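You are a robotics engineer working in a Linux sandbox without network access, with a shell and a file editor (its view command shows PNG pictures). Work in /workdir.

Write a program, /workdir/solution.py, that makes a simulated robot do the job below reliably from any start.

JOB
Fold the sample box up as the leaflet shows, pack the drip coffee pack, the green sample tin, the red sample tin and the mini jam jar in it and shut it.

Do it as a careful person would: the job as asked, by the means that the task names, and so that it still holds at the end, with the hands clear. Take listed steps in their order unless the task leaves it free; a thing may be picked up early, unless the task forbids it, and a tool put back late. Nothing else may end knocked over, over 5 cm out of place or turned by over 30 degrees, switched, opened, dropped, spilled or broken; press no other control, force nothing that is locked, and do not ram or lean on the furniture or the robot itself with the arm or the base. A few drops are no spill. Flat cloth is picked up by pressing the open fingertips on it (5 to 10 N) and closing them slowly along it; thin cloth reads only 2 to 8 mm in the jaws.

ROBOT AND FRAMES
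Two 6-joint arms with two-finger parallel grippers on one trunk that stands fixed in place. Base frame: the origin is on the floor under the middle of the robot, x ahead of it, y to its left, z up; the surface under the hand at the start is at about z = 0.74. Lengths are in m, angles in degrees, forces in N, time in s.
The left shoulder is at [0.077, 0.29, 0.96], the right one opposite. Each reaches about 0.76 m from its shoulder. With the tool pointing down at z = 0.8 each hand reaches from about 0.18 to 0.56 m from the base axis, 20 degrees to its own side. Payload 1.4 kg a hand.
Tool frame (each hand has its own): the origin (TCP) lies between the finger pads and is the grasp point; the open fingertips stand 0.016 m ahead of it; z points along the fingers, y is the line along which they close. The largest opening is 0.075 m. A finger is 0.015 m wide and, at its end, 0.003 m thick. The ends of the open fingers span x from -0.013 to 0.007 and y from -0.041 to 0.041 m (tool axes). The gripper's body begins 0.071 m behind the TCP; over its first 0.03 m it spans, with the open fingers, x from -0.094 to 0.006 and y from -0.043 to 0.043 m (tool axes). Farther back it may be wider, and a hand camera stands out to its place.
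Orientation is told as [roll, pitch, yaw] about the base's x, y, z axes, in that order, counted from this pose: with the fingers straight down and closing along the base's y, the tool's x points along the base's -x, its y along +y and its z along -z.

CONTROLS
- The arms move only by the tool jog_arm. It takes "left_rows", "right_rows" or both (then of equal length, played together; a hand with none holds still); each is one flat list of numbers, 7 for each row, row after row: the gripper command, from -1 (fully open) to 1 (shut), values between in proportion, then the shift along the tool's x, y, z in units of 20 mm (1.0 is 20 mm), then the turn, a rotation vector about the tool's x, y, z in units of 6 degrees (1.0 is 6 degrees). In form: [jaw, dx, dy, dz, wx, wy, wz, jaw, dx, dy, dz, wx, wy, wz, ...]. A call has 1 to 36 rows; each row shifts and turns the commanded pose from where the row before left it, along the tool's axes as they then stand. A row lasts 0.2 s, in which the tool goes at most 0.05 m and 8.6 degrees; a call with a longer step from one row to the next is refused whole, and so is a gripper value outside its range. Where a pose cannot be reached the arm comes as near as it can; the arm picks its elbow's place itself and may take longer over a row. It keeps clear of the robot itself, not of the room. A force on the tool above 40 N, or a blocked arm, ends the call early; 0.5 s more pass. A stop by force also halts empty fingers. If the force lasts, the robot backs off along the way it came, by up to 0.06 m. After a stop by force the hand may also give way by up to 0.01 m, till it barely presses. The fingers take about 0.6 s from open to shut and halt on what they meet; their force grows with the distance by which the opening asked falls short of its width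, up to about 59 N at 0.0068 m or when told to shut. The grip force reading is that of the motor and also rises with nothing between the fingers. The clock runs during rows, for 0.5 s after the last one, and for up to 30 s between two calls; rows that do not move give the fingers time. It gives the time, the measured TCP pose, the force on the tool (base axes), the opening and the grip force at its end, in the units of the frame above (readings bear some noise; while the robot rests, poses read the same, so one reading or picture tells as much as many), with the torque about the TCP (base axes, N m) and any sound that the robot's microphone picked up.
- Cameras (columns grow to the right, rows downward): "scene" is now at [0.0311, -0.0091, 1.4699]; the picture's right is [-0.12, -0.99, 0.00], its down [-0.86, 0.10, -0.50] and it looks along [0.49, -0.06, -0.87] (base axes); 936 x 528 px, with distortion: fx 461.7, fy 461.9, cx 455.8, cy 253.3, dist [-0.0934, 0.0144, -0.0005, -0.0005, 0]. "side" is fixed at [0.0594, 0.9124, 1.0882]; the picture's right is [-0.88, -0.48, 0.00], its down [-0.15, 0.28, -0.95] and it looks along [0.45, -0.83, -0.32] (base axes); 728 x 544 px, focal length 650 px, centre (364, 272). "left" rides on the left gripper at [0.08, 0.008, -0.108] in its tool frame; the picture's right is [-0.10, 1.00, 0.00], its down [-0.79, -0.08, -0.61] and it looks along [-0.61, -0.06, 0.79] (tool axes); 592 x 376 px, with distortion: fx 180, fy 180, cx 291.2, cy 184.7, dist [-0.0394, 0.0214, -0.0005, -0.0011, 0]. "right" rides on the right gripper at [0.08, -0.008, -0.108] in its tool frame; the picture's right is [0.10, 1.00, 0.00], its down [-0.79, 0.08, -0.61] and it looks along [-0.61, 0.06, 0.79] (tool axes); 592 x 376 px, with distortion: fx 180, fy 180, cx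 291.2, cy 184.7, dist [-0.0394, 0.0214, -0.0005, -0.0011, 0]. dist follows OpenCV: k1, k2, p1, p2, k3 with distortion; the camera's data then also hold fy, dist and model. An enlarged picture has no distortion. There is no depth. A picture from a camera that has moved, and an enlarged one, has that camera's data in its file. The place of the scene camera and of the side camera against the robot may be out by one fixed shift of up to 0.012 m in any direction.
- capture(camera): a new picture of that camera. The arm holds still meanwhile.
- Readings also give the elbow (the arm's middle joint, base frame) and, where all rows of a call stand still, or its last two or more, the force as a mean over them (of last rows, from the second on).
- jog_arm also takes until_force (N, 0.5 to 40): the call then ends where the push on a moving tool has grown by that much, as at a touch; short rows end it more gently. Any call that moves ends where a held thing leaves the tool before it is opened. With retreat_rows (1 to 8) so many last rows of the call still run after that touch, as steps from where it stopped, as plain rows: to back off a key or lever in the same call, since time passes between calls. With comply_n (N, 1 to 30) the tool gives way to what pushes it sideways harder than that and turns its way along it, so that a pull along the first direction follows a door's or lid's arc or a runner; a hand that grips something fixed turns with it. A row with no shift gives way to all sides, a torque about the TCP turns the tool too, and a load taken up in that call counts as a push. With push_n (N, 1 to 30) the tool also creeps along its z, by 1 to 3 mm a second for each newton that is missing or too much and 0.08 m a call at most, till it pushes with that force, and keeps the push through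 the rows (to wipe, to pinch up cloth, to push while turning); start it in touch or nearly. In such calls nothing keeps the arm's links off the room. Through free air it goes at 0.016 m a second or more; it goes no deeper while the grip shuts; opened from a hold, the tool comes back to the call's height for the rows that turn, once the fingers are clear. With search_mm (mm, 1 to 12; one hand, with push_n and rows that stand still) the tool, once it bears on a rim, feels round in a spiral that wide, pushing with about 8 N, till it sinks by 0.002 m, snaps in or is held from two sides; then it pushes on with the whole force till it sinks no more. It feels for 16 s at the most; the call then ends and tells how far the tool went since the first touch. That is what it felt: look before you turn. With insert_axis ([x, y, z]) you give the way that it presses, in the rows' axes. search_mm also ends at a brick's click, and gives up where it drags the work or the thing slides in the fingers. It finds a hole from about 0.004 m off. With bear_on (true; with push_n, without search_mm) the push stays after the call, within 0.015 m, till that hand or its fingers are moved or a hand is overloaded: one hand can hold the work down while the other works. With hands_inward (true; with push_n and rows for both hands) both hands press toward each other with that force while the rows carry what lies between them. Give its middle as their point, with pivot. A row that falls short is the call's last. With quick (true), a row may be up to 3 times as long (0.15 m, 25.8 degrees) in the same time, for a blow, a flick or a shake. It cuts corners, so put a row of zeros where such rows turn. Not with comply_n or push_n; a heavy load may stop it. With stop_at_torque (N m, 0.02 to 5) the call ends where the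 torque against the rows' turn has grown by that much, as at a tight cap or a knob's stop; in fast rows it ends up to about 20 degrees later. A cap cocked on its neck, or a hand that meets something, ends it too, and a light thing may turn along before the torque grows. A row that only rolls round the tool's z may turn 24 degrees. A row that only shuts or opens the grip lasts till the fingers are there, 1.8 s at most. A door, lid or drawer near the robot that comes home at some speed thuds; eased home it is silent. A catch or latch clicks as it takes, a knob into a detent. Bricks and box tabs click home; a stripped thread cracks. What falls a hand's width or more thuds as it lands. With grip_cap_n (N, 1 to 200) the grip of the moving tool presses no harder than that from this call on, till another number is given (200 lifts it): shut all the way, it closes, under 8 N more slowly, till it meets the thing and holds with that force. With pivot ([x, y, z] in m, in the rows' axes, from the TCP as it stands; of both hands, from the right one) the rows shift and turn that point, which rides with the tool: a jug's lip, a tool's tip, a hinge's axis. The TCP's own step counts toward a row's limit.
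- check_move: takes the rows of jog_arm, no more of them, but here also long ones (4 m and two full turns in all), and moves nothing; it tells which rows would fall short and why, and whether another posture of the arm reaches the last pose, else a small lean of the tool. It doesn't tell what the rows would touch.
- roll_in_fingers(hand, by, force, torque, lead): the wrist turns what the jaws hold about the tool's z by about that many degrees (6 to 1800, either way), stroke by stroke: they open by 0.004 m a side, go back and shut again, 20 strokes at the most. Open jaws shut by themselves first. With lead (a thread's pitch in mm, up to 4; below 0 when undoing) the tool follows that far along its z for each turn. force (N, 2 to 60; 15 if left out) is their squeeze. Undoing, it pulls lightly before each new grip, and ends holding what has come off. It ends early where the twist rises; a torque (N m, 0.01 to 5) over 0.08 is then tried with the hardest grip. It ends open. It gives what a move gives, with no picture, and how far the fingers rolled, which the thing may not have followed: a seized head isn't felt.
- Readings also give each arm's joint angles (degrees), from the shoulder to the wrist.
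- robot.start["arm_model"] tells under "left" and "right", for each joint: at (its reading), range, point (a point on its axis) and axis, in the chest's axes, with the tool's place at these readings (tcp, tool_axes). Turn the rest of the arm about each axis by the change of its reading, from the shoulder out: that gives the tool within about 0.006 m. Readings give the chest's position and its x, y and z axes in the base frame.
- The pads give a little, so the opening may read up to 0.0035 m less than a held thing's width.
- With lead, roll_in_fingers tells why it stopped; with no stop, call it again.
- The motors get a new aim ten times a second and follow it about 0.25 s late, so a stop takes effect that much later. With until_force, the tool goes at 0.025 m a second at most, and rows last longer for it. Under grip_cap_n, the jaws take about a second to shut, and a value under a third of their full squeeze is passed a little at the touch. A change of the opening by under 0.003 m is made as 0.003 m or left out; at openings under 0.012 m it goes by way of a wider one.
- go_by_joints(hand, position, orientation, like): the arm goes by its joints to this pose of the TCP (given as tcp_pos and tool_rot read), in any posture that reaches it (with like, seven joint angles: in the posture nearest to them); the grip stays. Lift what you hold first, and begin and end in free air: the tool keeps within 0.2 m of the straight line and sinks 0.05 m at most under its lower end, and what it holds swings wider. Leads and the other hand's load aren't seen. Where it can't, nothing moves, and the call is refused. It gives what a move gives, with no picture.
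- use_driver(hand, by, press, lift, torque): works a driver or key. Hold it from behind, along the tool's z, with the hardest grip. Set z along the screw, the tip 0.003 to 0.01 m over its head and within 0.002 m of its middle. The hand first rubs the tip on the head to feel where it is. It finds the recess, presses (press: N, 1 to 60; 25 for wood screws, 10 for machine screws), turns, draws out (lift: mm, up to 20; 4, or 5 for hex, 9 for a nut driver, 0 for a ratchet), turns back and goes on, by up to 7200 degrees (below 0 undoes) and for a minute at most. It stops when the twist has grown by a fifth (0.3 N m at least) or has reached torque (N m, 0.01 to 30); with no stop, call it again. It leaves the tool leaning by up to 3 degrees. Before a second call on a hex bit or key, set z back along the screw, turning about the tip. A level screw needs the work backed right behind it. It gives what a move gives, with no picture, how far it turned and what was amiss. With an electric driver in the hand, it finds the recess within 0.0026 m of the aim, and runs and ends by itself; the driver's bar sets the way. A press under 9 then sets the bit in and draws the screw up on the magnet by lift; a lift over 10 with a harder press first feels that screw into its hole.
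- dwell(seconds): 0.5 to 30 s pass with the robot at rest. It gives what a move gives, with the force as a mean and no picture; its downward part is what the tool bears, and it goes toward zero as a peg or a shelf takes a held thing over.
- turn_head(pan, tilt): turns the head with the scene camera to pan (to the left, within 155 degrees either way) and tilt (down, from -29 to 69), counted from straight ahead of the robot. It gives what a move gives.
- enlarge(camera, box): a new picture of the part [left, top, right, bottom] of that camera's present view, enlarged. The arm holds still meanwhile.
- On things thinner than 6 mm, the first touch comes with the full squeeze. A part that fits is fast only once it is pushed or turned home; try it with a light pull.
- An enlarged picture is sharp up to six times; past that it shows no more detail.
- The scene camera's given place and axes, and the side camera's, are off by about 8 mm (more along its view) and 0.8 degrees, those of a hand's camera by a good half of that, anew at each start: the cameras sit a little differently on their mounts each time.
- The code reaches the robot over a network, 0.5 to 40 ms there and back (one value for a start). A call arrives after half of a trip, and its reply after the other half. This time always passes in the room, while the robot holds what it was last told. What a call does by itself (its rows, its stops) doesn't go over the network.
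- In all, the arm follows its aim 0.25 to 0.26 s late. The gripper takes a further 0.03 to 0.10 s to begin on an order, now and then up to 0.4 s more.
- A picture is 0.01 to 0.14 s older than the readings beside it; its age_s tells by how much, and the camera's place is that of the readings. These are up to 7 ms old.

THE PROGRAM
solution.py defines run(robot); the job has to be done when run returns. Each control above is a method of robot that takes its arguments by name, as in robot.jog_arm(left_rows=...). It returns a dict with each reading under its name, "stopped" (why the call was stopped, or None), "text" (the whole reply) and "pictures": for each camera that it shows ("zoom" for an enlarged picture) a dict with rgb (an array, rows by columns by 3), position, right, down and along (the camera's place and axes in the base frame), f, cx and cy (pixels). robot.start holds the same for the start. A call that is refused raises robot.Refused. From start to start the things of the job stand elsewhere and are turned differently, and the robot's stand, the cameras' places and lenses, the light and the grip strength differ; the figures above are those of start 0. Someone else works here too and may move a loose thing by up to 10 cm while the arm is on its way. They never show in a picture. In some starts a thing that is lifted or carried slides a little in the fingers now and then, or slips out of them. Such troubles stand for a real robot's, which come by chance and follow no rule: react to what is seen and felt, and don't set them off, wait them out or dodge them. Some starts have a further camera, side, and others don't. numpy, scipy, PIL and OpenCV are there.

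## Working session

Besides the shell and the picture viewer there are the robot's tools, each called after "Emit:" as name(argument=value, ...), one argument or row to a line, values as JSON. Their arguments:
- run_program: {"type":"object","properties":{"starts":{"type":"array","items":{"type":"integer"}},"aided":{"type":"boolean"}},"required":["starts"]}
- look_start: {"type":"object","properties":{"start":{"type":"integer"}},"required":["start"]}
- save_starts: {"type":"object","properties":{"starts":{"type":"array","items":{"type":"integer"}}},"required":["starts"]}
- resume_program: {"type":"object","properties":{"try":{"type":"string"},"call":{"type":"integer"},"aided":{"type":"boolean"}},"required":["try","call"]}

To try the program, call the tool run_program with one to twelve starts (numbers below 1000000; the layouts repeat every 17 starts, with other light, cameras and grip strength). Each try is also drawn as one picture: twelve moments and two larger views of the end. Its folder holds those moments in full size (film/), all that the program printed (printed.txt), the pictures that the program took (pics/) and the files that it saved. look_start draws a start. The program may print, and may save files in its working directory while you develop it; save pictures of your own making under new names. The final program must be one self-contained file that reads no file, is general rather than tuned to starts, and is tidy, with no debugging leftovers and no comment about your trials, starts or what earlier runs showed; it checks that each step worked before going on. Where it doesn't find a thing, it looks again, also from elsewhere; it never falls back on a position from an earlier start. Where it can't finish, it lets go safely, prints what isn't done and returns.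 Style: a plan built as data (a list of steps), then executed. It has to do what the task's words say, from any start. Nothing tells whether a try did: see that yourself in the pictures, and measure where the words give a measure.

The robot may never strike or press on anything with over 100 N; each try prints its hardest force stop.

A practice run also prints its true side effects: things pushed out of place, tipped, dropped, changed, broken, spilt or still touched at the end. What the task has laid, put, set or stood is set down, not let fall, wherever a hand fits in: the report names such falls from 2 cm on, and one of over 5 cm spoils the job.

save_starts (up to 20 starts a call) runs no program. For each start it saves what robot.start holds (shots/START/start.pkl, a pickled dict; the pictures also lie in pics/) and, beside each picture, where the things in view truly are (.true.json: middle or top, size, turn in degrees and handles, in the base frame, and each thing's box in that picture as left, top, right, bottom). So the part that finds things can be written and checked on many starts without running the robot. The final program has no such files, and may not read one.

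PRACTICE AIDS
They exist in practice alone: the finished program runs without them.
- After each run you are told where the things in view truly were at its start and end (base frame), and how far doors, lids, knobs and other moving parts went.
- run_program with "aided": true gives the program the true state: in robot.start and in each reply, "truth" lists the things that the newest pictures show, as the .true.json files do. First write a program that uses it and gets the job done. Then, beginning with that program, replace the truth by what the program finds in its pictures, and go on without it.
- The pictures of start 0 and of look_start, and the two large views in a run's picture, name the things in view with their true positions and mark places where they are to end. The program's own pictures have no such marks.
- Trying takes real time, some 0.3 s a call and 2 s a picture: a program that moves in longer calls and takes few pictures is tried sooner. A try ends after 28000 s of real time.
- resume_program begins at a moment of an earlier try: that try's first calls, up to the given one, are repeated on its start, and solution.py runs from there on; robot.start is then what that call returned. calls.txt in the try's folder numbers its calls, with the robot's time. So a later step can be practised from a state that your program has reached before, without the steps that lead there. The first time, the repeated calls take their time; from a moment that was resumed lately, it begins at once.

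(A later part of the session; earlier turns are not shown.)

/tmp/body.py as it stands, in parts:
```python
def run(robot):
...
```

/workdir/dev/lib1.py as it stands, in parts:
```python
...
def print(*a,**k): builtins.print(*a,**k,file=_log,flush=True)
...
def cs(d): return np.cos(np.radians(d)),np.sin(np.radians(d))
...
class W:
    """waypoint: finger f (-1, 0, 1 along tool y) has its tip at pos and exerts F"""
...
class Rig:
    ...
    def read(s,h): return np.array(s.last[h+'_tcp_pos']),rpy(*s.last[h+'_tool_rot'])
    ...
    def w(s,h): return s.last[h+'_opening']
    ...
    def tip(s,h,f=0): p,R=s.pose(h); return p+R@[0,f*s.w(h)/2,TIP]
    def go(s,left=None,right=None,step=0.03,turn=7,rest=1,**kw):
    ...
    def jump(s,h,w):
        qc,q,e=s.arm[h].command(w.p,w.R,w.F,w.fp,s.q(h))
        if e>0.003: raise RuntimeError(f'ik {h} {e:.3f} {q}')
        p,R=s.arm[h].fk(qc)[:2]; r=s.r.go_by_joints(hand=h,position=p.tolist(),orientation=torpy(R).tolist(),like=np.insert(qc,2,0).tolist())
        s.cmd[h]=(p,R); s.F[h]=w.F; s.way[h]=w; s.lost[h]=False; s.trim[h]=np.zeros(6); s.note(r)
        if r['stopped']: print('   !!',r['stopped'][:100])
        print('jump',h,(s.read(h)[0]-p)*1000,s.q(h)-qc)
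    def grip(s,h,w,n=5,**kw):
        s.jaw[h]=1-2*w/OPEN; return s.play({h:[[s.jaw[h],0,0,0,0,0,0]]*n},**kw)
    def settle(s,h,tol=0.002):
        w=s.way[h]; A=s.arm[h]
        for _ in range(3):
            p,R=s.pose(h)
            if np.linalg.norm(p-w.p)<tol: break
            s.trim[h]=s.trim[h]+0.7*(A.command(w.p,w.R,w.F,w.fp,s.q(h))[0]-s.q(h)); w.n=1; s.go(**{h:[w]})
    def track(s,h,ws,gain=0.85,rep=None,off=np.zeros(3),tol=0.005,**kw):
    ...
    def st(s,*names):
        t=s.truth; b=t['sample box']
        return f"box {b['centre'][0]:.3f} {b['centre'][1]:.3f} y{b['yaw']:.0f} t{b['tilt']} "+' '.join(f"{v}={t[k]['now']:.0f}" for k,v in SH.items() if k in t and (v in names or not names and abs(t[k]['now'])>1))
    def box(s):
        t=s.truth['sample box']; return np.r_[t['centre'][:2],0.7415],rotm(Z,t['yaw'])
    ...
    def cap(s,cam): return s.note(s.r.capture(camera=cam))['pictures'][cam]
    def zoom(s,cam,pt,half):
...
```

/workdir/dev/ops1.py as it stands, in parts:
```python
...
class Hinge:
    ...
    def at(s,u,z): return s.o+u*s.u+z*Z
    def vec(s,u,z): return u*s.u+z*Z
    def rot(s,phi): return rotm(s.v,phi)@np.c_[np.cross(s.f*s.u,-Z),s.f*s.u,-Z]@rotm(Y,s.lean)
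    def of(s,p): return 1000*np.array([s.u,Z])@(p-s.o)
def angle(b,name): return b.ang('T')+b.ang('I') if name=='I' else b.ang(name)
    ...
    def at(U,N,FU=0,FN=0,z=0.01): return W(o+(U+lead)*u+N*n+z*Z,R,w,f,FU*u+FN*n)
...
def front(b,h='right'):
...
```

```bash
cd /workdir; cat dev/ops1.py; cat /tmp/body.py; cat dev/last.sh; ls runs | tail -20
```

```text
PAN={'R':((0.0865,0),(1,0),0.0505,1),'L':((-0.0865,0),(-1,0),0.0505,-1),'RW':((0.0815,0.218),(1,0),0.0427,1),'LW':((-0.0815,0.218),(-1,0),0.0427,-1),'Fl':((0,0.2778),(0,1),0.0417,1),'I':((0,-0.1294),(0,-1),0.054,-1),'F':((0,-0.079),(0,-1),0.052,-1)}
class Hinge:
    def __init__(s,b,name,along=0.):
        c,Rb=b.box(); o,u,s.L,s.f=PAN[name]; s.u=Rb@np.r_[u,0]; s.v=np.cross(s.u,Z); s.o=c+Rb@(np.r_[o,0]+along*np.abs([u[1],u[0],0])); s.name=name; s.lean={'L':-15,'F':-15,'I':-11}.get(name,0)
    def at(s,u,z): return s.o+u*s.u+z*Z
    def vec(s,u,z): return u*s.u+z*Z
    def rot(s,phi): return rotm(s.v,phi)@np.c_[np.cross(s.f*s.u,-Z),s.f*s.u,-Z]@rotm(Y,s.lean)
    def of(s,p): return 1000*np.array([s.u,Z])@(p-s.o)
def angle(b,name): return b.ang('T')+b.ang('I') if name=='I' else b.ang(name)
def span(L,d,t,phi):
    if t-phi<90: return L*cs(t-phi)[0]+d*cs(phi)[0]+0.0015
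    return (d*cs(t)[1]+0.0015)/cs(t-phi)[1]
def stroke(b,name,along=0,h='left',N=22,phi1=40,hold=0):
    H=Hinge(b,name,along); f=H.f; L=H.L; top=0.0015; t=angle(b,name); c,s=cs(t); names=('T','I','F') if name=='I' else (name,)
    def rep(tag): print(f'{b.last["time_s"]:.0f}',tag,H.of(b.tip(h,-f)),H.of(b.tip(h,f)),round(b.last[h+'_wrist_force'][2]),round(b.w(h)*1000,1),b.last[h+'_grasp_force'],b.st(*names))
    phi0=np.interp(t,[7,8,35,70],[-2.3,-0.5,1,12]); d=min(0.045,(OPEN-0.0045-L*cs(t-phi0)[0])/cs(phi0)[0]); cap=12
    R=H.rot(phi0); mid=H.at(-d+(0.0375 if phi0<-2 else 0),0); b.trim[h]*=0
    if np.linalg.norm(b.tip(h,-f)-H.at(-d,0.012))>0.04: b.go(**{h:[W(b.tip(h,-f)*[1,1,0]+Z*0.82,b.pose(h)[1],OPEN,-f),W(H.at(-d,0.075),R,OPEN,-f)]})
    if b.lost[h]: b.jump(h,W(H.at(-d,0.02),R,OPEN,-f))
    b.go(**{h:[W(H.at(-d,0.009),R,OPEN,-f)]}); b.settle(h)
    b.go(**{h:[W(H.at(-d,top),R,OPEN,-f,-7*Z,fp=H.at(0.0375-d,0),n=2),W(H.at(-d,top),R,OPEN,-f,-(N+2)*Z,fp=mid,n=3)]}); b.trim[h]*=0; rep(f'{name} press {d*1000:.0f}')
    P=b.tip(h,-f); d=min(d+0.002,-H.of(P)[0]/1000); w=span(L,d,t,phi0); hh=L*cs(t-phi0)[1]-d*cs(phi0)[1]
    ws=[W(P,R,w,-f,-(N+2)*Z,fp=mid,jaw=1-2*(w-0.006)/OPEN,n=4)]
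    for phi in phi0+(phi1-phi0)*np.array([.06,.17,.3,.43,.56,.68,.79,.88,.95,.985,1]):
        t=max(t,min(135,phi+np.degrees(np.arcsin(min(1,(d*cs(phi)[1]+hh)/L))))); t=min(t,phi+75); w=span(L,d,t,phi)
        ws.append(W(P,H.rot(phi),w,-f,-N*Z,jaw=1-2*(w-0.007)/OPEN))
    ok=b.go(**{h:ws},step=0.02,turn=8,grip_cap_n=cap); rep(f'roll {t:.0f} {w*1000:.0f}')
    if ok and t-phi>42:
        ws=[]
        for t in np.linspace(t,138,6)[1:]:
            w=span(L,d,t,phi); ws.append(W(P,H.rot(phi),w,-f,-N*Z,jaw=1-2*max(0.013,w-0.007)/OPEN))
        ok=b.go(**{h:ws},step=0.02,turn=8,grip_cap_n=18,rest=2); rep(f'close {w*1000:.0f}')
        if hold and angle(b,name)>122: b.note(b.r.dwell(seconds=hold)); rep('held')
    w=b.w(h); P=b.tip(h,-f); back=max(phi0,4)
    b.go(**{h:[W(P,H.rot(phi-(phi-back)*k/8),w+(OPEN-w)*k/4,-f,-N*Z*0.6) for k in range(1,5)]+[W(P,H.rot(back),OPEN,-f,-8*Z),W(P,H.rot(back),OPEN,-f),W(P+0.008*Z,H.rot(back),OPEN,-f)]},step=0.02); rep('off')
def fold(b,name,goal,along=0,**kw):
    for k in range(5):
        if angle(b,name)>=goal: break
        stroke(b,name,along,**kw)
def drag(b,h,pos,goal,yaw,N=8):
    c,Rb=b.box(); R=Rb@rpy(0,0,-90); P=c+Rb@np.r_[pos,0.0015]; b.trim[h]*=0
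    b.go(**{h:[W(P+0.06*Z,R),W(P+0.008*Z,R),W(P,R,F=-N*Z,n=3)]}); b.cap(h)
    for k in range(3):
        c,Rb=b.box(); P=b.tip(h); R=b.pose(h)[1]; Q=rotm(Z,yaw)@Rb.T; P1=np.r_[goal,0.7415]+Q@(P-c); dv=P1-P; dist=np.linalg.norm(dv)
        print('drag',b.st('F'))
        if dist<0.006: break
        R=rpy(0,0,torpy(R)[2]); F=-N*Z+0.5*N*dv/dist
        b.go(**{h:[W(P,R,F=F),W(P1,Q@R,F=F,n=5),W(P1,Q@R,F=-N*Z)]},step=0.015)
    P=b.tip(h); b.go(**{h:[W(P,R),W(P+0.07*Z,R)]}); print('dragged',b.st('F'))
def hold(b,h,pos,R,N=18,w=0.05):
    c,Rb=b.box(); P=c+Rb@np.r_[pos,0.0015]; R=Rb@R; b.trim[h]*=0
    if b.lost[h] or Rot.from_matrix(R.T@b.pose(h)[1]).magnitude()>1: b.jump(h,W(P+0.1*Z,R,w))
    b.go(**{h:[W(P+0.07*Z,R,w),W(P+0.01*Z,R,w),W(P,R,w,0,-4*Z,n=2)]}); P=b.tip(h)
    b.go(**{h:[W(P,R,w,0,-N*Z)]},step=0.015); print('hold',(P-c)*1000,b.last[h+'_wrist_force'])
    return lambda: b.go(**{h:[W(P,R,w),W(P+0.07*Z,R,w)]})
def ear(b,name,r=0.034,w=0.045):
    c,Rb=b.box(); s=1 if name[0]=='R' else -1; e=1 if name[1]=='B' else -1; h='left' if e>0 else 'right'
    o=c+Rb@[s*0.0865,e*0.076,0]; u=Rb@[0,e,0]; n=Rb@[-s,0,0]; R=Rb@rpy(0,-30*(e<0),90); f=-np.sign(R[:,1]@n); R=rotm(np.cross(n,Z),6)@R; lead=0.0065 if e>0 else 0.016
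    def at(U,N,FU=0,FN=0,z=0.01): return W(o+(U+lead)*u+N*n+z*Z,R,w,f,FU*u+FN*n)
    def rep(tag): print(f'{b.last["time_s"]:.0f}',tag,1000*np.array([u,n,Z])@(b.tip(h,f)-o-lead*u),b.st(name,name[0]))
    b.trim[h]*=0
    if b.lost[h] or Rot.from_matrix(R.T@b.pose(h)[1]).magnitude()>1: b.jump(h,at(r,-0.022,z=0.09))
    b.go(**{h:[at(r,-0.022,z=0.07),at(r,-0.02,z=0.013)]}); b.settle(h,0.004); rep('near'); b.trim[h]*=0
    b.go(**{h:[at(r,-0.005)]+[at(r*cs(t)[0],r*cs(t)[1],-2.2*cs(t)[1],2.2*cs(t)[0]) for t in range(15,91,15)]},step=0.02); rep(90)
    b.go(**{h:[at(-0.011,r,-2.2),at(-0.022,r-0.001,-2.5),at(-0.034,r-0.003,-3,-0.5),at(-0.036,r-0.003,-4.5,-1)]},step=0.02,rest=15); rep(135)
    b.go(**{h:[at(-0.025,r,-1.5),at(-0.005,r,-0.5),at(0.018,r),at(0.02,r,z=0.07)]},step=0.025); rep('off')
def rise(b,h,z=0.83,w=None): b.go(**{h:[W(b.tip(h)*[1,1,0]+Z*z,b.pose(h)[1],b.w(h) if w is None else w)]})
def clamp(b,h='left',y=0.03,N=17):
    c,Rb=b.box(); R=Rb@rotm(Y,2)@rpy(0,-15,-90); b.trim[h]*=0; at=lambda x,z:c+Rb@[x,y,z]
    b.jump(h,W(at(-0.095,0.09),R,0.05)); b.go(**{h:[W(at(-0.093,0.012),R,0.05)]}); b.settle(h,0.003); b.trim[h]*=0
    b.go(**{h:[W(at(-0.09,0.009),R,0.03),W(at(-0.087,0.008),R,0.012),W(at(-0.0865,0.007),R,0.,n=5)]},grip_cap_n=20); print('clamp',Rb.T@(b.tip(h)-c)*1000,b.w(h),b.st('L','LFe'))
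    P=b.tip(h); P[2]=0.743; b.go(**{h:[W(P,R,0,0,-N*Z)]},step=0.015); print('clamp',Rb.T@(b.tip(h)-c)*1000,torpy(Rb.T@b.pose(h)[1]),b.last[h+'_wrist_force'],b.st('L','LFe'))
def front(b,h='right'):
    H=Hinge(b,'F',0.01); f=H.f; a0=angle(b,'I'); V=lambda d:np.array(cs(d)); cr=lambda a,b:a[0]*b[1]-a[1]*b[0]
    def rep(w=None): print(f'{b.last["time_s"]:.0f}',getattr(w,'tag',w),H.of(b.tip(h,-f)),H.of(b.tip(h,b.way[h].f))-H.of(b.way[h].tip),round(b.w(h)*1000),round(b.last[h+'_grasp_force']),b.st('F','T','I','L','R','LFe','RFe')[4:],H.of(H.o+getattr(w,'off',0)),b.last.get('sound',''))
    def point(t,a,r): return 0.0504*V(t)+0.0066*V(t+max(a/2,a-20))+r*V(t+a)-0.003*V(t+a+90)
    def one(t,a,r,psi,Fn,w=0,Ft=0):
        x=W(H.at(*point(t,a,r)),H.rot(-psi),w,-f,H.vec(*(Fn*V(t+a+90)-Ft*V(t+a)))); x.tag=f'{t},{a:.0f}'; return x
    def two(u,z,psi,w,Fl,Ft):
        x=W(H.at(u,z),H.rot(-psi),w,f,H.vec(*np.add(Fl,Ft)),T=(cr(-w*V(-psi),Fl)-Ft[0]*(0.05-z)*(psi<5))*H.v); x.tag=f'psi {psi} z {z}'; x.free=H.u; return x
    e=0.057+0.0475*cs(a0)[0]; R=H.rot(-48); z=max(0.003,0.0475*cs(a0)[1]-0.012)
    b.jump(h,W(H.at(e+0.025,0.06),R,0.004))
    b.go(**{h:[W(H.at(e+0.02,0.03),R,0),W(H.at(e+0.005,z),R,0)]}); b.settle(h,0.003); rep('near'); b.trim[h]*=0
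    b.go(**{h:[W(H.at(e-0.008,z),R,0)]},step=0.01); rep('touch')
    off=b.track(h,[one(*v) for v in [(3,17,0.04,48,1.5),(10,27,0.038,48,2.7),(20,34,0.035,49,3.5),(35,34,0.032,51,3.5,0.02),(50,31,0.029,53,3.5,0.04,0.5),(65,29,0.027,55,3.6,0.043,1),(80,28,0.025,56,3.8,0.043,1),(89,36,0.024,56,6,0.043,2),(89,55,0.022,53,7.5,0.041,2.5),(89,75,0.021,43,8.5,0.039,2)]],rep=rep)
    b.zoom('side',b.box()[0]-0.05*Y,0.12)
    off=b.track(h,[two(*v) for v in [(0.006,0.037,32,0.033,(1,-10),(-2,0)),(0.006,0.036,17,0.03,(3.5,-9),(-5.5,0)),(0.006,0.035,4,0.026,(6,-6.5),(-8,-1)),(0.005,0.024,0,0.021,(6,-5),(-7.5,-3)),(0.004,0.018,0,0.015,(7,-3),(-7.5,-4))]],rep=rep,grip_cap_n=200,off=off)
    b.zoom('side',b.box()[0]-0.05*Y,0.12)
    b.grip(h,0,3); rep('squeeze'); print([l for l in b.last['text'].split('\n') if 'click' in l or 'sound' in l]); b.zoom('side',b.box()[0]-0.05*Y,0.12)
def run(robot):
    b=Rig(robot,'/workdir/runs/021_start12/cal.pkl'); h='right'; H=Hinge(b,'F',0.01)
    def rep(t): print(t,H.of(b.tip(h,-1)),round(b.w(h)*1000,1),b.last[h+'_grasp_force'],b.last[h+'_wrist_force'],b.st('F','T','I','L','R','LFe','RFe'),[l for l in b.last['text'].split('\n') if 'click' in l or 'sound' in l])
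    rep('start')
    for cap in (12,18,30):
        b.go(right=[W(H.at(-0.006,0.015),H.rot(0),0.02,n=3),W(H.at(-0.009,0.032),H.rot(0),0.02,F=8*Z,n=3)],grip_cap_n=cap); rep('up')
        b.go(right=[W(H.at(-0.004,0.032),H.rot(0),0.0,n=6)]); rep(f'pinch {cap}')
        for N in (10,18,25,31):
            ok=b.go(right=[W(H.at(-0.004,0.025),H.rot(0),0,F=-N*Z,n=2)],step=0.015); rep(f'down {N}')
            if not ok or b.tip(h)[2]<0.75: break
    b.zoom('side',b.box()[0]-0.05*Y,0.12)
    b.go(right=[W(H.at(-0.004,0.015),H.rot(0),0.035,n=4),W(H.at(-0.004,0.08),H.rot(0),0.035)]); rep('off'); b.cap('right')
d=$(ls -d /workdir/runs/* | tail -1); echo $d; cat $d/log.txt | cut -c1-${1:-200}
023_start12
024_start12
025_start12
026_start12
027_start12
028_start12
029_start12
030_start12
031_start12
032_start12
033_start12
034_start12
035_start12
036_start12
037_start12
038_start12
039_start12
040_start12
041_start12
042_start12
```

```bash
cd /workdir; python - <<'E'
s=open('dev/ops1.py').read()
i=s.index('def front(')
s=s[:i]+'''def front(b,h='right'):
    H=Hinge(b,'F',0.01); f=H.f; a0=angle(b,'I'); V=lambda d:np.array(cs(d)); cr=lambda a,b:a[0]*b[1]-a[1]*b[0]
    def rep(w=None): print(f'{b.last["time_s"]:.0f}',getattr(w,'tag',w),H.of(b.tip(h,-f)),H.of(b.tip(h,f)),H.of(b.tip(h,b.way[h].f))-H.of(b.way[h].tip),round(b.w(h)*1000),round(b.last[h+'_grasp_force']),b.st('F','T','I','L','R','LFe','RFe')[4:],H.of(H.o+getattr(w,'off',0)),b.last.get('sound',''))
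    def point(t,a,r): return 0.0504*V(t)+0.0066*V(t+min(90,a*0.6))+r*V(t+a)-0.003*V(t+a+90)
    def one(t,a,r,psi,Fn,w=0,Ft=0):
        x=W(H.at(*point(t,a,r)),H.rot(-psi),w,-f,H.vec(*(Fn*V(t+a+90)+Ft*V(t+a)))); x.tag=f'{t},{a:.0f}'
        if t>85: x.free=H.vec(*V(t+a))
        return x
    def two(u,z,psi,w,Fl,Ft):
        x=W(H.at(u,z),H.rot(-psi),w,f,H.vec(*np.add(Fl,Ft)),T=(cr(-w*V(-psi),Fl)-Ft[0]*(0.05-z)*(psi<5))*H.v); x.tag=f'psi {psi} z {z}'; x.free=H.u; return x
    e=0.057+0.0475*cs(a0)[0]; R=H.rot(-48); z=max(0.003,0.0475*cs(a0)[1]-0.012)
    b.jump(h,W(H.at(e+0.025,0.06),R,0.004))
    b.go(**{h:[W(H.at(e+0.02,0.03),R,0),W(H.at(e+0.005,z),R,0)]}); b.settle(h,0.003); rep('near'); b.trim[h]*=0
    b.go(**{h:[W(H.at(e-0.008,z),R,0)]},step=0.01); rep('touch')
    off=b.track(h,[one(*v) for v in [(3,17,0.04,48,1.5),(10,27,0.038,48,2.7),(20,34,0.035,49,3.5),(35,34,0.033,50,3.5,0.02),(50,31,0.031,50,3.5,0.04,-0.5),(65,29,0.029,50,3.6,0.06,-0.5),(80,28,0.028,50,3.8,0.07,0),(89,36,0.028,48,5.5,0.07,0.5),(89,55,0.028,42,6.2,0.07,1.2),(89,75,0.029,34,7,0.062,2),(89,95,0.030,26,7.5,0.052,3)]],rep=rep)
    b.zoom('side',b.box()[0]-0.05*Y,0.12)
    off=b.track(h,[two(*v) for v in [(0.004,0.025,17,0.039,(1,-9),(-3,-1)),(0.004,0.022,6,0.032,(2.5,-8),(-5.5,-3)),(0.003,0.018,-3,0.023,(4,-7),(-7,-5)),(0.003,0.013,0,0.014,(6,-6),(-8,-6))]],rep=rep,grip_cap_n=200,off=off)
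    b.zoom('side',b.box()[0]-0.05*Y,0.12)
    b.grip(h,0,3); rep('squeeze'); print([l for l in b.last['text'].split('\\n') if 'click' in l or 'sound' in l]); b.zoom('side',b.box()[0]-0.05*Y,0.12)
'''
open('dev/ops1.py','w').write(s)
open('/tmp/body.py','w').write('''def run(robot):
    b=Rig(robot,'/workdir/runs/021_start12/cal.pkl'); h='right'; H=Hinge(b,'F',0.01)
    front(b)
    b.go(right=[W(H.at(-0.004,0.015),H.rot(0),0.035,n=4),W(H.at(-0.004,0.08),H.rot(0),0.035)]); print(b.st()); b.cap('right')
''')
E
cat dev/lib1.py dev/ops1.py /tmp/body.py > solution.py; sh dev/last.sh 10 >/dev/null; cat runs/041_start12/log.txt | cut -c1-190
```

```text
resumed /workdir/runs/037_start12/rec.pkl (0.0, 0)
jump left [ 0.6 -0.1 -0.1] [ 0.   0.5 -0.6  0.5  0.2 -0. ]
clamp [-86.8  30.4   8.3] 0.0024 box 0.399 0.176 y1 t0 L=92 LFe=83
clamp [-86.   30.3   7.5] [ -1.8 -14.9 -89.4] [-1.6, -0.1, 22.6] box 0.399 0.176 y1 t0 L=92 LFe=83
jump right [2.9 1.1 4.8] [ 0.1 -0.5 -0.5  0.5  0.1 -0.4]
269 near [109.3   5.2] [0.5 2.2] 0 41 0.399 0.176 y1 t0 L=92 R=73 LFe=83 RFe=86 F=-0 T=4 I=6 [0. 0.] 
270 touch [101.5   2.3] [ 5.7 -0.7] 0 41 0.399 0.176 y1 t0 L=92 R=73 LFe=83 RFe=86 F=-0 T=4 I=6 [0. 0.] 
271 3,17 [99.4 13. ] [ 4.  -1.8] 0 41 0.399 0.176 y1 t0 L=92 R=73 LFe=83 RFe=86 F=3 T=7 I=9 [0. 0.] 
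272 10,27 [86.6 35.6] [-1.2  3.8] 0 42 0.400 0.177 y2 t0 L=91 R=73 LFe=84 RFe=86 F=10 T=15 I=18 [-3.4  1.5] 
273 20,34 [72.5 48.1] [-3.2  0.4] 0 42 0.400 0.177 y2 t0 L=90 R=73 LFe=84 RFe=86 F=20 T=17 I=20 [-2.4 -1.7] 
274 35,34 [59.7 62.8] [ 0.1 -0.1] 20 0 0.400 0.177 y2 t0 L=91 R=73 LFe=87 RFe=86 F=34 T=17 I=19 [ 0.3 -2. ] 
276 50,31 [39.2 78.4] [-3.5  5.6] 40 0 0.400 0.177 y2 t0 L=92 R=73 LFe=89 RFe=86 F=53 T=14 I=16 [ 0.2 -1.9] 
276 50,31 [38.8 75.6] [-3.8  2.8] 40 0 0.400 0.177 y2 t0 L=92 R=73 LFe=88 RFe=86 F=54 T=13 I=15 [ 3.2 -6.7] 
277 65,29 [31.7 65.9] [  8.  -13.4] 43 0 0.400 0.177 y2 t0 L=92 R=73 LFe=89 RFe=86 F=59 T=12 I=13 [ 6.4 -9. ] 
278 65,29 [24.  70.1] [ 0.3 -9.3] 43 0 0.400 0.177 y2 t0 L=92 R=73 LFe=89 RFe=86 F=66 T=11 I=13 [-0.4  2.4] 
279 65,29 [20.8 80.5] [-2.8  1.2] 43 0 0.400 0.177 y2 t0 L=92 R=73 LFe=89 RFe=86 F=68 T=11 I=13 [-0.7 10.3] 
279 80,28 [ 5.1 84. ] [1.7 3.1] 43 0 0.400 0.177 y2 t0 L=92 R=73 LFe=89 RFe=86 F=79 T=11 I=13 [1.6 9.2] 
280 89,36 [-1.8 59.7] [ 10.6 -18.4] 43 0 0.400 0.177 y2 t0 L=92 R=73 LFe=90 RFe=92 F=90 T=10 I=10 [0.2 6.6] 
281 89,36 [-2.8 61.5] [  9.6 -16.6] 43 0 0.400 0.177 y2 t0 L=92 R=73 LFe=91 RFe=93 F=91 T=10 I=10 [-8.8 22.3] 
282 89,36 [-10.8  72.2] [ 1.6 -5.9] 43 0 0.401 0.178 y3 t0 L=92 R=73 LFe=94 RFe=94 F=91 T=14 I=14 [-16.9  36.4] 
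283 89,55 [-13.4  70.2] [ 5.5 -1. ] 43 0 0.401 0.178 y3 t0 L=91 R=73 LFe=102 RFe=96 F=91 T=18 I=17 [-18.3  41.4] 
284 89,55 [-15.   70.8] [ 3.9 -0.4] 43 0 0.401 0.179 y3 t0 L=91 R=73 LFe=106 RFe=96 F=91 T=19 I=18 [-22.9  42.2] 
285 89,75 [-15.   69.7] [8.8 6.7] 39 0 0.401 0.179 y3 t0 L=91 R=73 LFe=108 RFe=96 F=91 T=19 I=18 [-26.2  42.6] 
285 89,75 [-16.3  70.4] [7.6 7.4] 38 0 0.401 0.179 y3 t0 L=91 R=73 LFe=108 RFe=96 F=91 T=19 I=18 [-33.7  36.8] 
286 89,75 [-19.9  69.7] [3.9 6.7] 38 0 0.401 0.182 y4 t0 L=91 R=73 LFe=110 RFe=96 F=91 T=20 I=17 [-40.1  30.5] 
287 psi 32 z 0.037 [-2.8 59.2] [20.8  6.4] 34 0 0.401 0.182 y4 t0 L=92 R=73 LFe=90 RFe=88 F=86 T=8 I=9 [-0.  24.8] 
288 psi 32 z 0.037 [-4.3 58. ] [19.2  5.1] 34 1 0.401 0.182 y4 t0 L=92 R=73 LFe=90 RFe=89 F=88 T=8 I=9 [-0.  19.4] 
289 psi 32 z 0.037 [-6.4 58.4] [17.   5.3] 34 0 0.401 0.182 y4 t0 L=92 R=73 LFe=90 RFe=92 F=90 T=8 I=9 [ 0.  15.1] 
290 psi 17 z 0.036 [-6.5 58.3] [15.7 14.7] 29 0 0.401 0.182 y4 t0 L=92 R=73 LFe=95 RFe=93 F=91 T=9 I=9 [-0.  10.6] 
290 psi 17 z 0.036 [-7.6 57.7] [14.6 14. ] 29 0 0.401 0.182 y4 t0 L=92 R=73 LFe=100 RFe=93 F=91 T=9 I=9 [ 0.  -1.9] 
291 psi 17 z 0.036 [-8.2 56.6] [14. 13.] 29 0 0.401 0.182 y4 t0 L=91 R=73 LFe=112 RFe=94 F=91 T=12 I=9 [  0.  -13.9] 
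292 psi 4 z 0.035 [-8.3 56.1] [11.3 19.6] 26 0 0.401 0.182 y4 t0 L=91 R=73 LFe=113 RFe=95 F=91 T=15 I=9 [ -0.  -24.9] 
293 psi 4 z 0.035 [-8.7 55.7] [10.8 19.2] 26 0 0.401 0.182 y4 t0 L=91 R=73 LFe=113 RFe=95 F=91 T=15 I=9 [  0.  -41.5] 
294 psi 4 z 0.035 [-8.3 50. ] [11.3 13.8] 26 0 0.401 0.182 y4 t0 L=91 R=73 LFe=114 RFe=95 F=92 T=16 I=9 [  0.  -57.8] 
   !! stopped in row 1 (right hand): the arm was blocked; the commanded pose is now the measured one
295 psi 0 z 0.024 [-0.1 59.5] [15.3 35.9] 20 0 0.401 0.182 y4 t0 L=92 R=73 LFe=90 RFe=88 F=87 T=9 I=10 [ -0.  -59.3] 
296 squeeze [ 4.4 59. ] [-0.6 35. ] 0 41 0.401 0.182 y4 t0 L=92 R=73 LFe=89 RFe=87 F=82 T=10 I=11 [0. 0.] 
[]
box 0.401 0.182 y4 t0 L=92 R=73 LFe=89 RFe=87 LBe=87 RBe=86 F=82 T=10 I=11
```

Emit:
resume_program(
  try="038",
  call=152,
  aided=true,
)

```text
refused: try: one of 031_start12, 032_start12, 033_start12, 034_start12, 035_start12, 036_start12, 037_start12, 038_start12, 039_start12, 040_start12, 041_start12, 042_start12
```

```bash
cd /workdir; sh dev/last.sh 200 | head -70
```

```text
/workdir/runs/042_start12
resumed /workdir/runs/040_start12/rec.pkl (0.0, 3)
start [0.7 5.9] 12.4 4.9 [2.7, 3.5, 5.3] box 0.400 0.176 y1 t0 L=92 R=88 LFe=90 RFe=90 F=90 T=53 I=122 []
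up [ 0.7 44.1] 18.4 2.8 [-1.3, -2.8, -3.9] box 0.403 0.176 y2 t3 L=92 R=87 LFe=90 RFe=90 F=89 T=38 I=116 []
pinch 12 [-0.6 37.5] 11.0 11.0 [5.3, 6.5, 4.6] box 0.402 0.177 y1 t0 L=91 R=88 LFe=90 RFe=90 F=90 T=45 I=124 []
down 10 [-2.  34.1] 8.6 22.9 [-0.7, -2.0, 11.7] box 0.402 0.177 y1 t0 L=91 R=88 LFe=90 RFe=90 F=91 T=54 I=123 []
down 18 [-2.9 32.9] 8.4 21.0 [0.2, 1.3, 21.1] box 0.402 0.177 y1 t0 L=91 R=88 LFe=90 RFe=90 F=90 T=57 I=121 []
down 25 [-2.2 31.4] 8.4 21.6 [0.6, 2.2, 26.1] box 0.402 0.177 y1 t0 L=91 R=88 LFe=90 RFe=90 F=90 T=59 I=120 []
   !! stopped in row 3 (right hand): the arm was blocked; the commanded pose is now the measured one
down 31 [-1.3 33.6] 8.4 21.8 [-2.2, -2.0, 2.8] box 0.402 0.177 y1 t0 L=91 R=88 LFe=90 RFe=90 F=90 T=60 I=120 []
up [-1.2 43.2] 19.2 3.0 [-1.3, -1.9, -2.7] box 0.404 0.177 y2 t2 L=92 R=86 LFe=90 RFe=90 F=89 T=42 I=110 []
pinch 18 [-3.7 36.2] 8.8 25.7 [2.2, 1.8, 4.0] box 0.403 0.179 y1 t0 L=91 R=87 LFe=90 RFe=90 F=91 T=52 I=123 []
down 10 [-5.  34.6] 8.4 23.6 [1.1, 0.6, 13.9] box 0.403 0.179 y1 t0 L=91 R=88 LFe=90 RFe=90 F=90 T=56 I=122 []
down 18 [-5.3 32.9] 8.4 23.0 [-0.4, -1.3, 21.6] box 0.403 0.179 y1 t0 L=91 R=88 LFe=90 RFe=90 F=90 T=58 I=121 []
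   !! stopped in row 4 (right hand): the arm was blocked; the commanded pose is now the measured one
down 25 [-4.2 35.4] 8.4 22.6 [-1.7, -3.1, 3.2] box 0.403 0.179 y1 t0 L=91 R=88 LFe=90 RFe=90 F=90 T=59 I=120 []
up [-2.2 42.8] 19.2 2.8 [0.3, 0.3, -1.5] box 0.405 0.178 y2 t2 L=92 R=87 LFe=90 RFe=90 F=89 T=44 I=109 []
pinch 30 [-5.1 36.2] 8.6 29.0 [2.4, 2.5, 2.7] box 0.401 0.180 y1 t0 L=92 R=87 LFe=90 RFe=90 F=91 T=53 I=123 []
down 10 [-6.9 34.5] 8.4 28.9 [4.3, 3.5, 16.2] box 0.401 0.181 y1 t0 L=92 R=88 LFe=90 RFe=90 F=91 T=56 I=122 []
down 18 [-7.  34.2] 8.4 27.7 [-1.8, -1.7, 22.2] box 0.401 0.180 y1 t0 L=92 R=88 LFe=90 RFe=90 F=90 T=57 I=121 []
   !! stopped in row 4 (right hand): the arm was blocked; the commanded pose is now the measured one
down 25 [-5.  35.4] 8.4 27.9 [-1.1, -0.6, 3.1] box 0.401 0.180 y1 t0 L=92 R=88 LFe=90 RFe=90 F=90 T=58 I=121 []
off [16.2 64.1] 35.4 0.0 [-2.5, -0.6, -1.3] box 0.401 0.178 y1 t0 L=91 R=83 LFe=89 RFe=90 F=63 T=33 I=77 []
```

Emit:
resume_program(
  try="038_start12",
  call=152,
  aided=true,
)

```text
start 12: the program ran to its end; ended at 304 s after 31 calls; force stops 0; side effects: sb box inner is still touched; sb box left side is still touched; picture: runs/043_start12/film.png
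truly, at the start (base frame, m): sample box middle [0.353, 0.104, 0.741], turned 1.0 degrees; drip coffee pack middle [0.291, -0.306, 0.754], turned -16.0 degrees; sample box inside top [0.353, 0.105, 0.743], turned 1.0 degrees; sample tin middle [0.35, -0.15, 0.754], turned 6.0 degrees; sample tin middle [0.428, -0.322, 0.754], turned -27.0 degrees; mini jam jar middle [0.236, -0.138, 0.757], turned -81.0 degrees; sample box left front ear middle [0.244, -0.004, 0.741], turned to -0.0 degrees (shut 90.0, open 0.0); sample box left side middle [0.242, 0.101, 0.741], turned to 0.0 degrees (shut 90.0, open 0.0); sample box front wall middle [0.356, -0.001, 0.741], turned to -0.0 degrees (shut 90.0, open 0.0); sample box wall top middle [0.356, -0.029, 0.741], turned to -0.0 degrees (shut 90.0, open 0.0); sample box inner wall middle [0.357, -0.057, 0.741], turned to -0.0 degrees (shut 90.0, open 0.0); sample box left back ear middle [0.24, 0.205, 0.741], turned to 0.0 degrees (shut 90.0, open 0.0); sample box back wall middle [0.351, 0.208, 0.741], turned to -0.0 degrees (shut 90.0, open 0.0); sample box right front ear middle [0.467, 0.001, 0.741], turned to -0.0 degrees (shut 90.0, open 0.0); sample box right side middle [0.465, 0.106, 0.741], turned to 0.0 degrees (shut 90.0, open 0.0); sample box right back ear middle [0.463, 0.21, 0.741], turned to 0.0 degrees (shut 90.0, open 0.0)
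truly, at the end (base frame, m): sample box middle [0.399, 0.179, 0.741], turned 2.0 degrees; drip coffee pack middle [0.291, -0.306, 0.754], turned -16.0 degrees; sample box inside top [0.399, 0.181, 0.743], turned 2.0 degrees; sample tin middle [0.35, -0.15, 0.754], turned 6.0 degrees; sample tin middle [0.428, -0.322, 0.754], turned -27.0 degrees; mini jam jar middle [0.236, -0.138, 0.757], turned -81.0 degrees; sample box inner wall middle [0.401, 0.111, 0.804], turned to 76.3 degrees (shut 90.0, open 0.0); sample box left side middle [0.313, 0.177, 0.767], turned to 91.9 degrees (shut 90.0, open 0.0); sample box wall top middle [0.402, 0.087, 0.793], turned to 11.8 degrees (shut 90.0, open 0.0); sample box left back ear middle [0.339, 0.255, 0.766], turned to 86.6 degrees (shut 90.0, open 0.0); sample box front wall middle [0.401, 0.094, 0.766], turned to 75.4 degrees (shut 90.0, open 0.0); sample box right front ear middle [0.463, 0.104, 0.771], turned to 86.4 degrees (shut 90.0, open 0.0); sample box left front ear middle [0.345, 0.101, 0.766], turned to 89.3 degrees (shut 90.0, open 0.0); sample box back wall middle [0.396, 0.283, 0.741], turned to 0.0 degrees (shut 90.0, open 0.0); sample box right side middle [0.489, 0.182, 0.766], turned to 80.7 degrees (shut 90.0, open 0.0); sample box right back ear middle [0.459, 0.258, 0.771], turned to 86.5 degrees (shut 90.0, open 0.0)
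truly, parts that move: sample box left front ear turns from 90 (shut) to 0 (open) degrees: -0 at the start, -0 to 152.4 on the way, 89.3 at the end; sample box left side turns from 90 (shut) to 0 (open) degrees: 0 at the start, 0 to 92 on the way, 91.9 at the end; sample box front wall turns from 90 (shut) to 0 (open) degrees: -0 at the start, -0 to 92.3 on the way, 75.4 at the end; sample box wall top turns from 90 (shut) to 0 (open) degrees: -0 at the start, -0 to 21 on the way, 11.8 at the end; sample box inner wall turns from 90 (shut) to 0 (open) degrees: -0 at the start, -0 to 115 on the way, 76.3 at the end; sample box left back ear turns from 90 (shut) to 0 (open) degrees: 0 at the start, 0 to 86.7 on the way, 86.6 at the end; sample box back wall turns from 90 (shut) to 0 (open) degrees: -0 at the start, -0 to -0 on the way, 0 at the end; sample box right front ear turns from 90 (shut) to 0 (open) degrees: -0 at the start, -0 to 103.7 on the way, 86.4 at the end
```

```bash
cd /workdir; sh dev/last.sh 200 | head -70
```

```text
/workdir/runs/043_start12
resumed /workdir/runs/039_start12/rec.pkl (0.0, 0)
jump right [2.9 1.4 4.5] [ 0.2 -0.5 -0.4  0.2  0.3 -0.1]
281 near [105.    8.2] [105.    8.2] [ 0.2 -0.4] 0 44 0.399 0.176 y1 t0 L=92 R=73 LFe=83 RFe=86 F=0 T=5 I=20 [0. 0.] 
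282 touch [93.4 10.8] [93.4 10.8] [1.6 2.1] 0 43 0.399 0.176 y1 t0 L=92 R=73 LFe=83 RFe=86 F=0 T=5 I=20 [0. 0.] 
283 3,17 [93.  15.7] [93.  15.7] [-2.4  0.7] 0 44 0.399 0.176 y1 t0 L=92 R=73 LFe=83 RFe=86 F=2 T=7 I=21 [0. 0.] 
284 10,27 [83.8 37.3] [83.8 37.3] [-3.9  5.1] 0 43 0.399 0.176 y1 t0 L=91 R=73 LFe=84 RFe=86 F=9 T=10 I=28 [ 2.1 -0.6] 
285 10,27 [86.3 36.5] [86.3 36.5] [-1.4  4.3] 0 43 0.399 0.176 y1 t0 L=91 R=73 LFe=84 RFe=86 F=9 T=10 I=28 [ 5.4 -5. ] 
286 20,34 [77.5 45.1] [77.5 45.1] [ 2.1 -2.9] 0 44 0.399 0.176 y1 t0 L=91 R=73 LFe=84 RFe=86 F=13 T=13 I=32 [ 6.6 -8.6] 
286 35,34 [63.4 58.5] [75.9 43.2] [ 3.7 -5.5] 20 0 0.399 0.176 y1 t0 L=90 R=73 LFe=84 RFe=86 F=21 T=17 I=40 [ 4.8 -6.2] 
287 35,34 [58.4 63.7] [70.9 48.4] [-1.3 -0.3] 20 0 0.399 0.176 y1 t0 L=90 R=73 LFe=85 RFe=86 F=26 T=17 I=40 [ 1.7 -1.5] 
288 50,31 [44.3 73.6] [69.4 42.9] [ 1.7 -1.4] 40 0 0.399 0.176 y1 t0 L=92 R=73 LFe=88 RFe=86 F=37 T=17 I=39 [ 2.7 -1.2] 
290 65,29 [20.4 87.5] [57.9 41.2] [-2.7  6.2] 60 0 0.399 0.176 y1 t0 L=92 R=73 LFe=88 RFe=86 F=53 T=17 I=40 [ 1.3 -0. ] 
290 65,29 [21.1 80.9] [58.7 34.7] [-2.1 -0.5] 60 0 0.399 0.176 y1 t0 L=92 R=73 LFe=89 RFe=86 F=55 T=16 I=39 [ 3.6 -5.3] 
291 80,28 [ 3.4 84.2] [47.1 30.1] [1.3 0.5] 70 0 0.399 0.176 y1 t0 L=92 R=73 LFe=89 RFe=86 F=66 T=16 I=39 [ 5.4 -4.9] 
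292 89,36 [-20.5  83.8] [25.1 31.2] [-5.4  2.6] 70 0 0.399 0.176 y1 t0 L=92 R=73 LFe=89 RFe=87 F=84 T=15 I=37 [0.4 0.3] 
293 89,55 [-30.4  81.1] [20.3 33.1] [-6.9  6.2] 70 1 0.399 0.176 y1 t0 L=92 R=73 LFe=90 RFe=96 F=90 T=15 I=37 [1.7 2.3] 
294 89,75 [-34.5  70.6] [16.1 34.7] [-3.8  4.6] 62 1 0.399 0.176 y1 t0 L=92 R=75 LFe=90 RFe=99 F=91 T=20 I=49 [0.5 1.8] 
295 89,95 [-36.5  64.9] [ 9.6 40.9] [-1.8  9.9] 52 0 0.399 0.176 y1 t0 L=92 R=76 LFe=105 RFe=101 F=91 T=21 I=56 [ 0.1 -0.9] 
296 89,95 [-37.7  63.5] [ 8.4 39.3] [-2.9  8.5] 52 0 0.399 0.176 y1 t0 L=92 R=77 LFe=112 RFe=102 F=91 T=21 I=60 [ 0.7 -9.4] 
296 89,95 [-38.2  61.1] [ 7.7 36.5] [-3.4  6.1] 52 1 0.399 0.176 y1 t0 L=92 R=77 LFe=116 RFe=102 F=92 T=21 I=63 [  1.2 -16.7] 
297 psi 17 z 0.025 [-39.8  54.9] [-3.2 41. ] [-7.2 16. ] 39 1 0.399 0.177 y1 t0 L=91 R=79 LFe=129 RFe=102 F=92 T=18 I=74 [  0.  -22.1] 
298 psi 17 z 0.025 [-40.9  52.9] [-4.1 38.9] [-8.1 13.9] 39 3 0.399 0.177 y1 t0 L=91 R=80 LFe=147 RFe=103 F=92 T=20 I=74 [ -0.  -35.8] 
299 psi 17 z 0.025 [-39.9  46.3] [-3.2 32.6] [-7.2  7.6] 39 2 0.399 0.177 y1 t0 L=91 R=81 LFe=152 RFe=104 F=92 T=21 I=76 [  0.  -47.6] 
   !! stopped in row 2 (right hand): the arm was blocked; the commanded pose is now the measured one
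300 psi 6 z 0.022 [-35.6  52. ] [-3.1 45.3] [-7.1 23.3] 33 4 0.399 0.177 y1 t0 L=92 R=83 LFe=98 RFe=99 F=91 T=14 I=94 [  0. -54.] 
302 squeeze [-23.   48.4] [-5.2 45.2] [-9.2 23.2] 18 60 0.399 0.180 y2 t0 L=92 R=83 LFe=90 RFe=90 F=90 T=14 I=115 [0. 0.] 
[]
box 0.399 0.179 y2 t0 L=92 R=81 LFe=89 RFe=86 LBe=87 RBe=86 F=75 T=12 I=76
```

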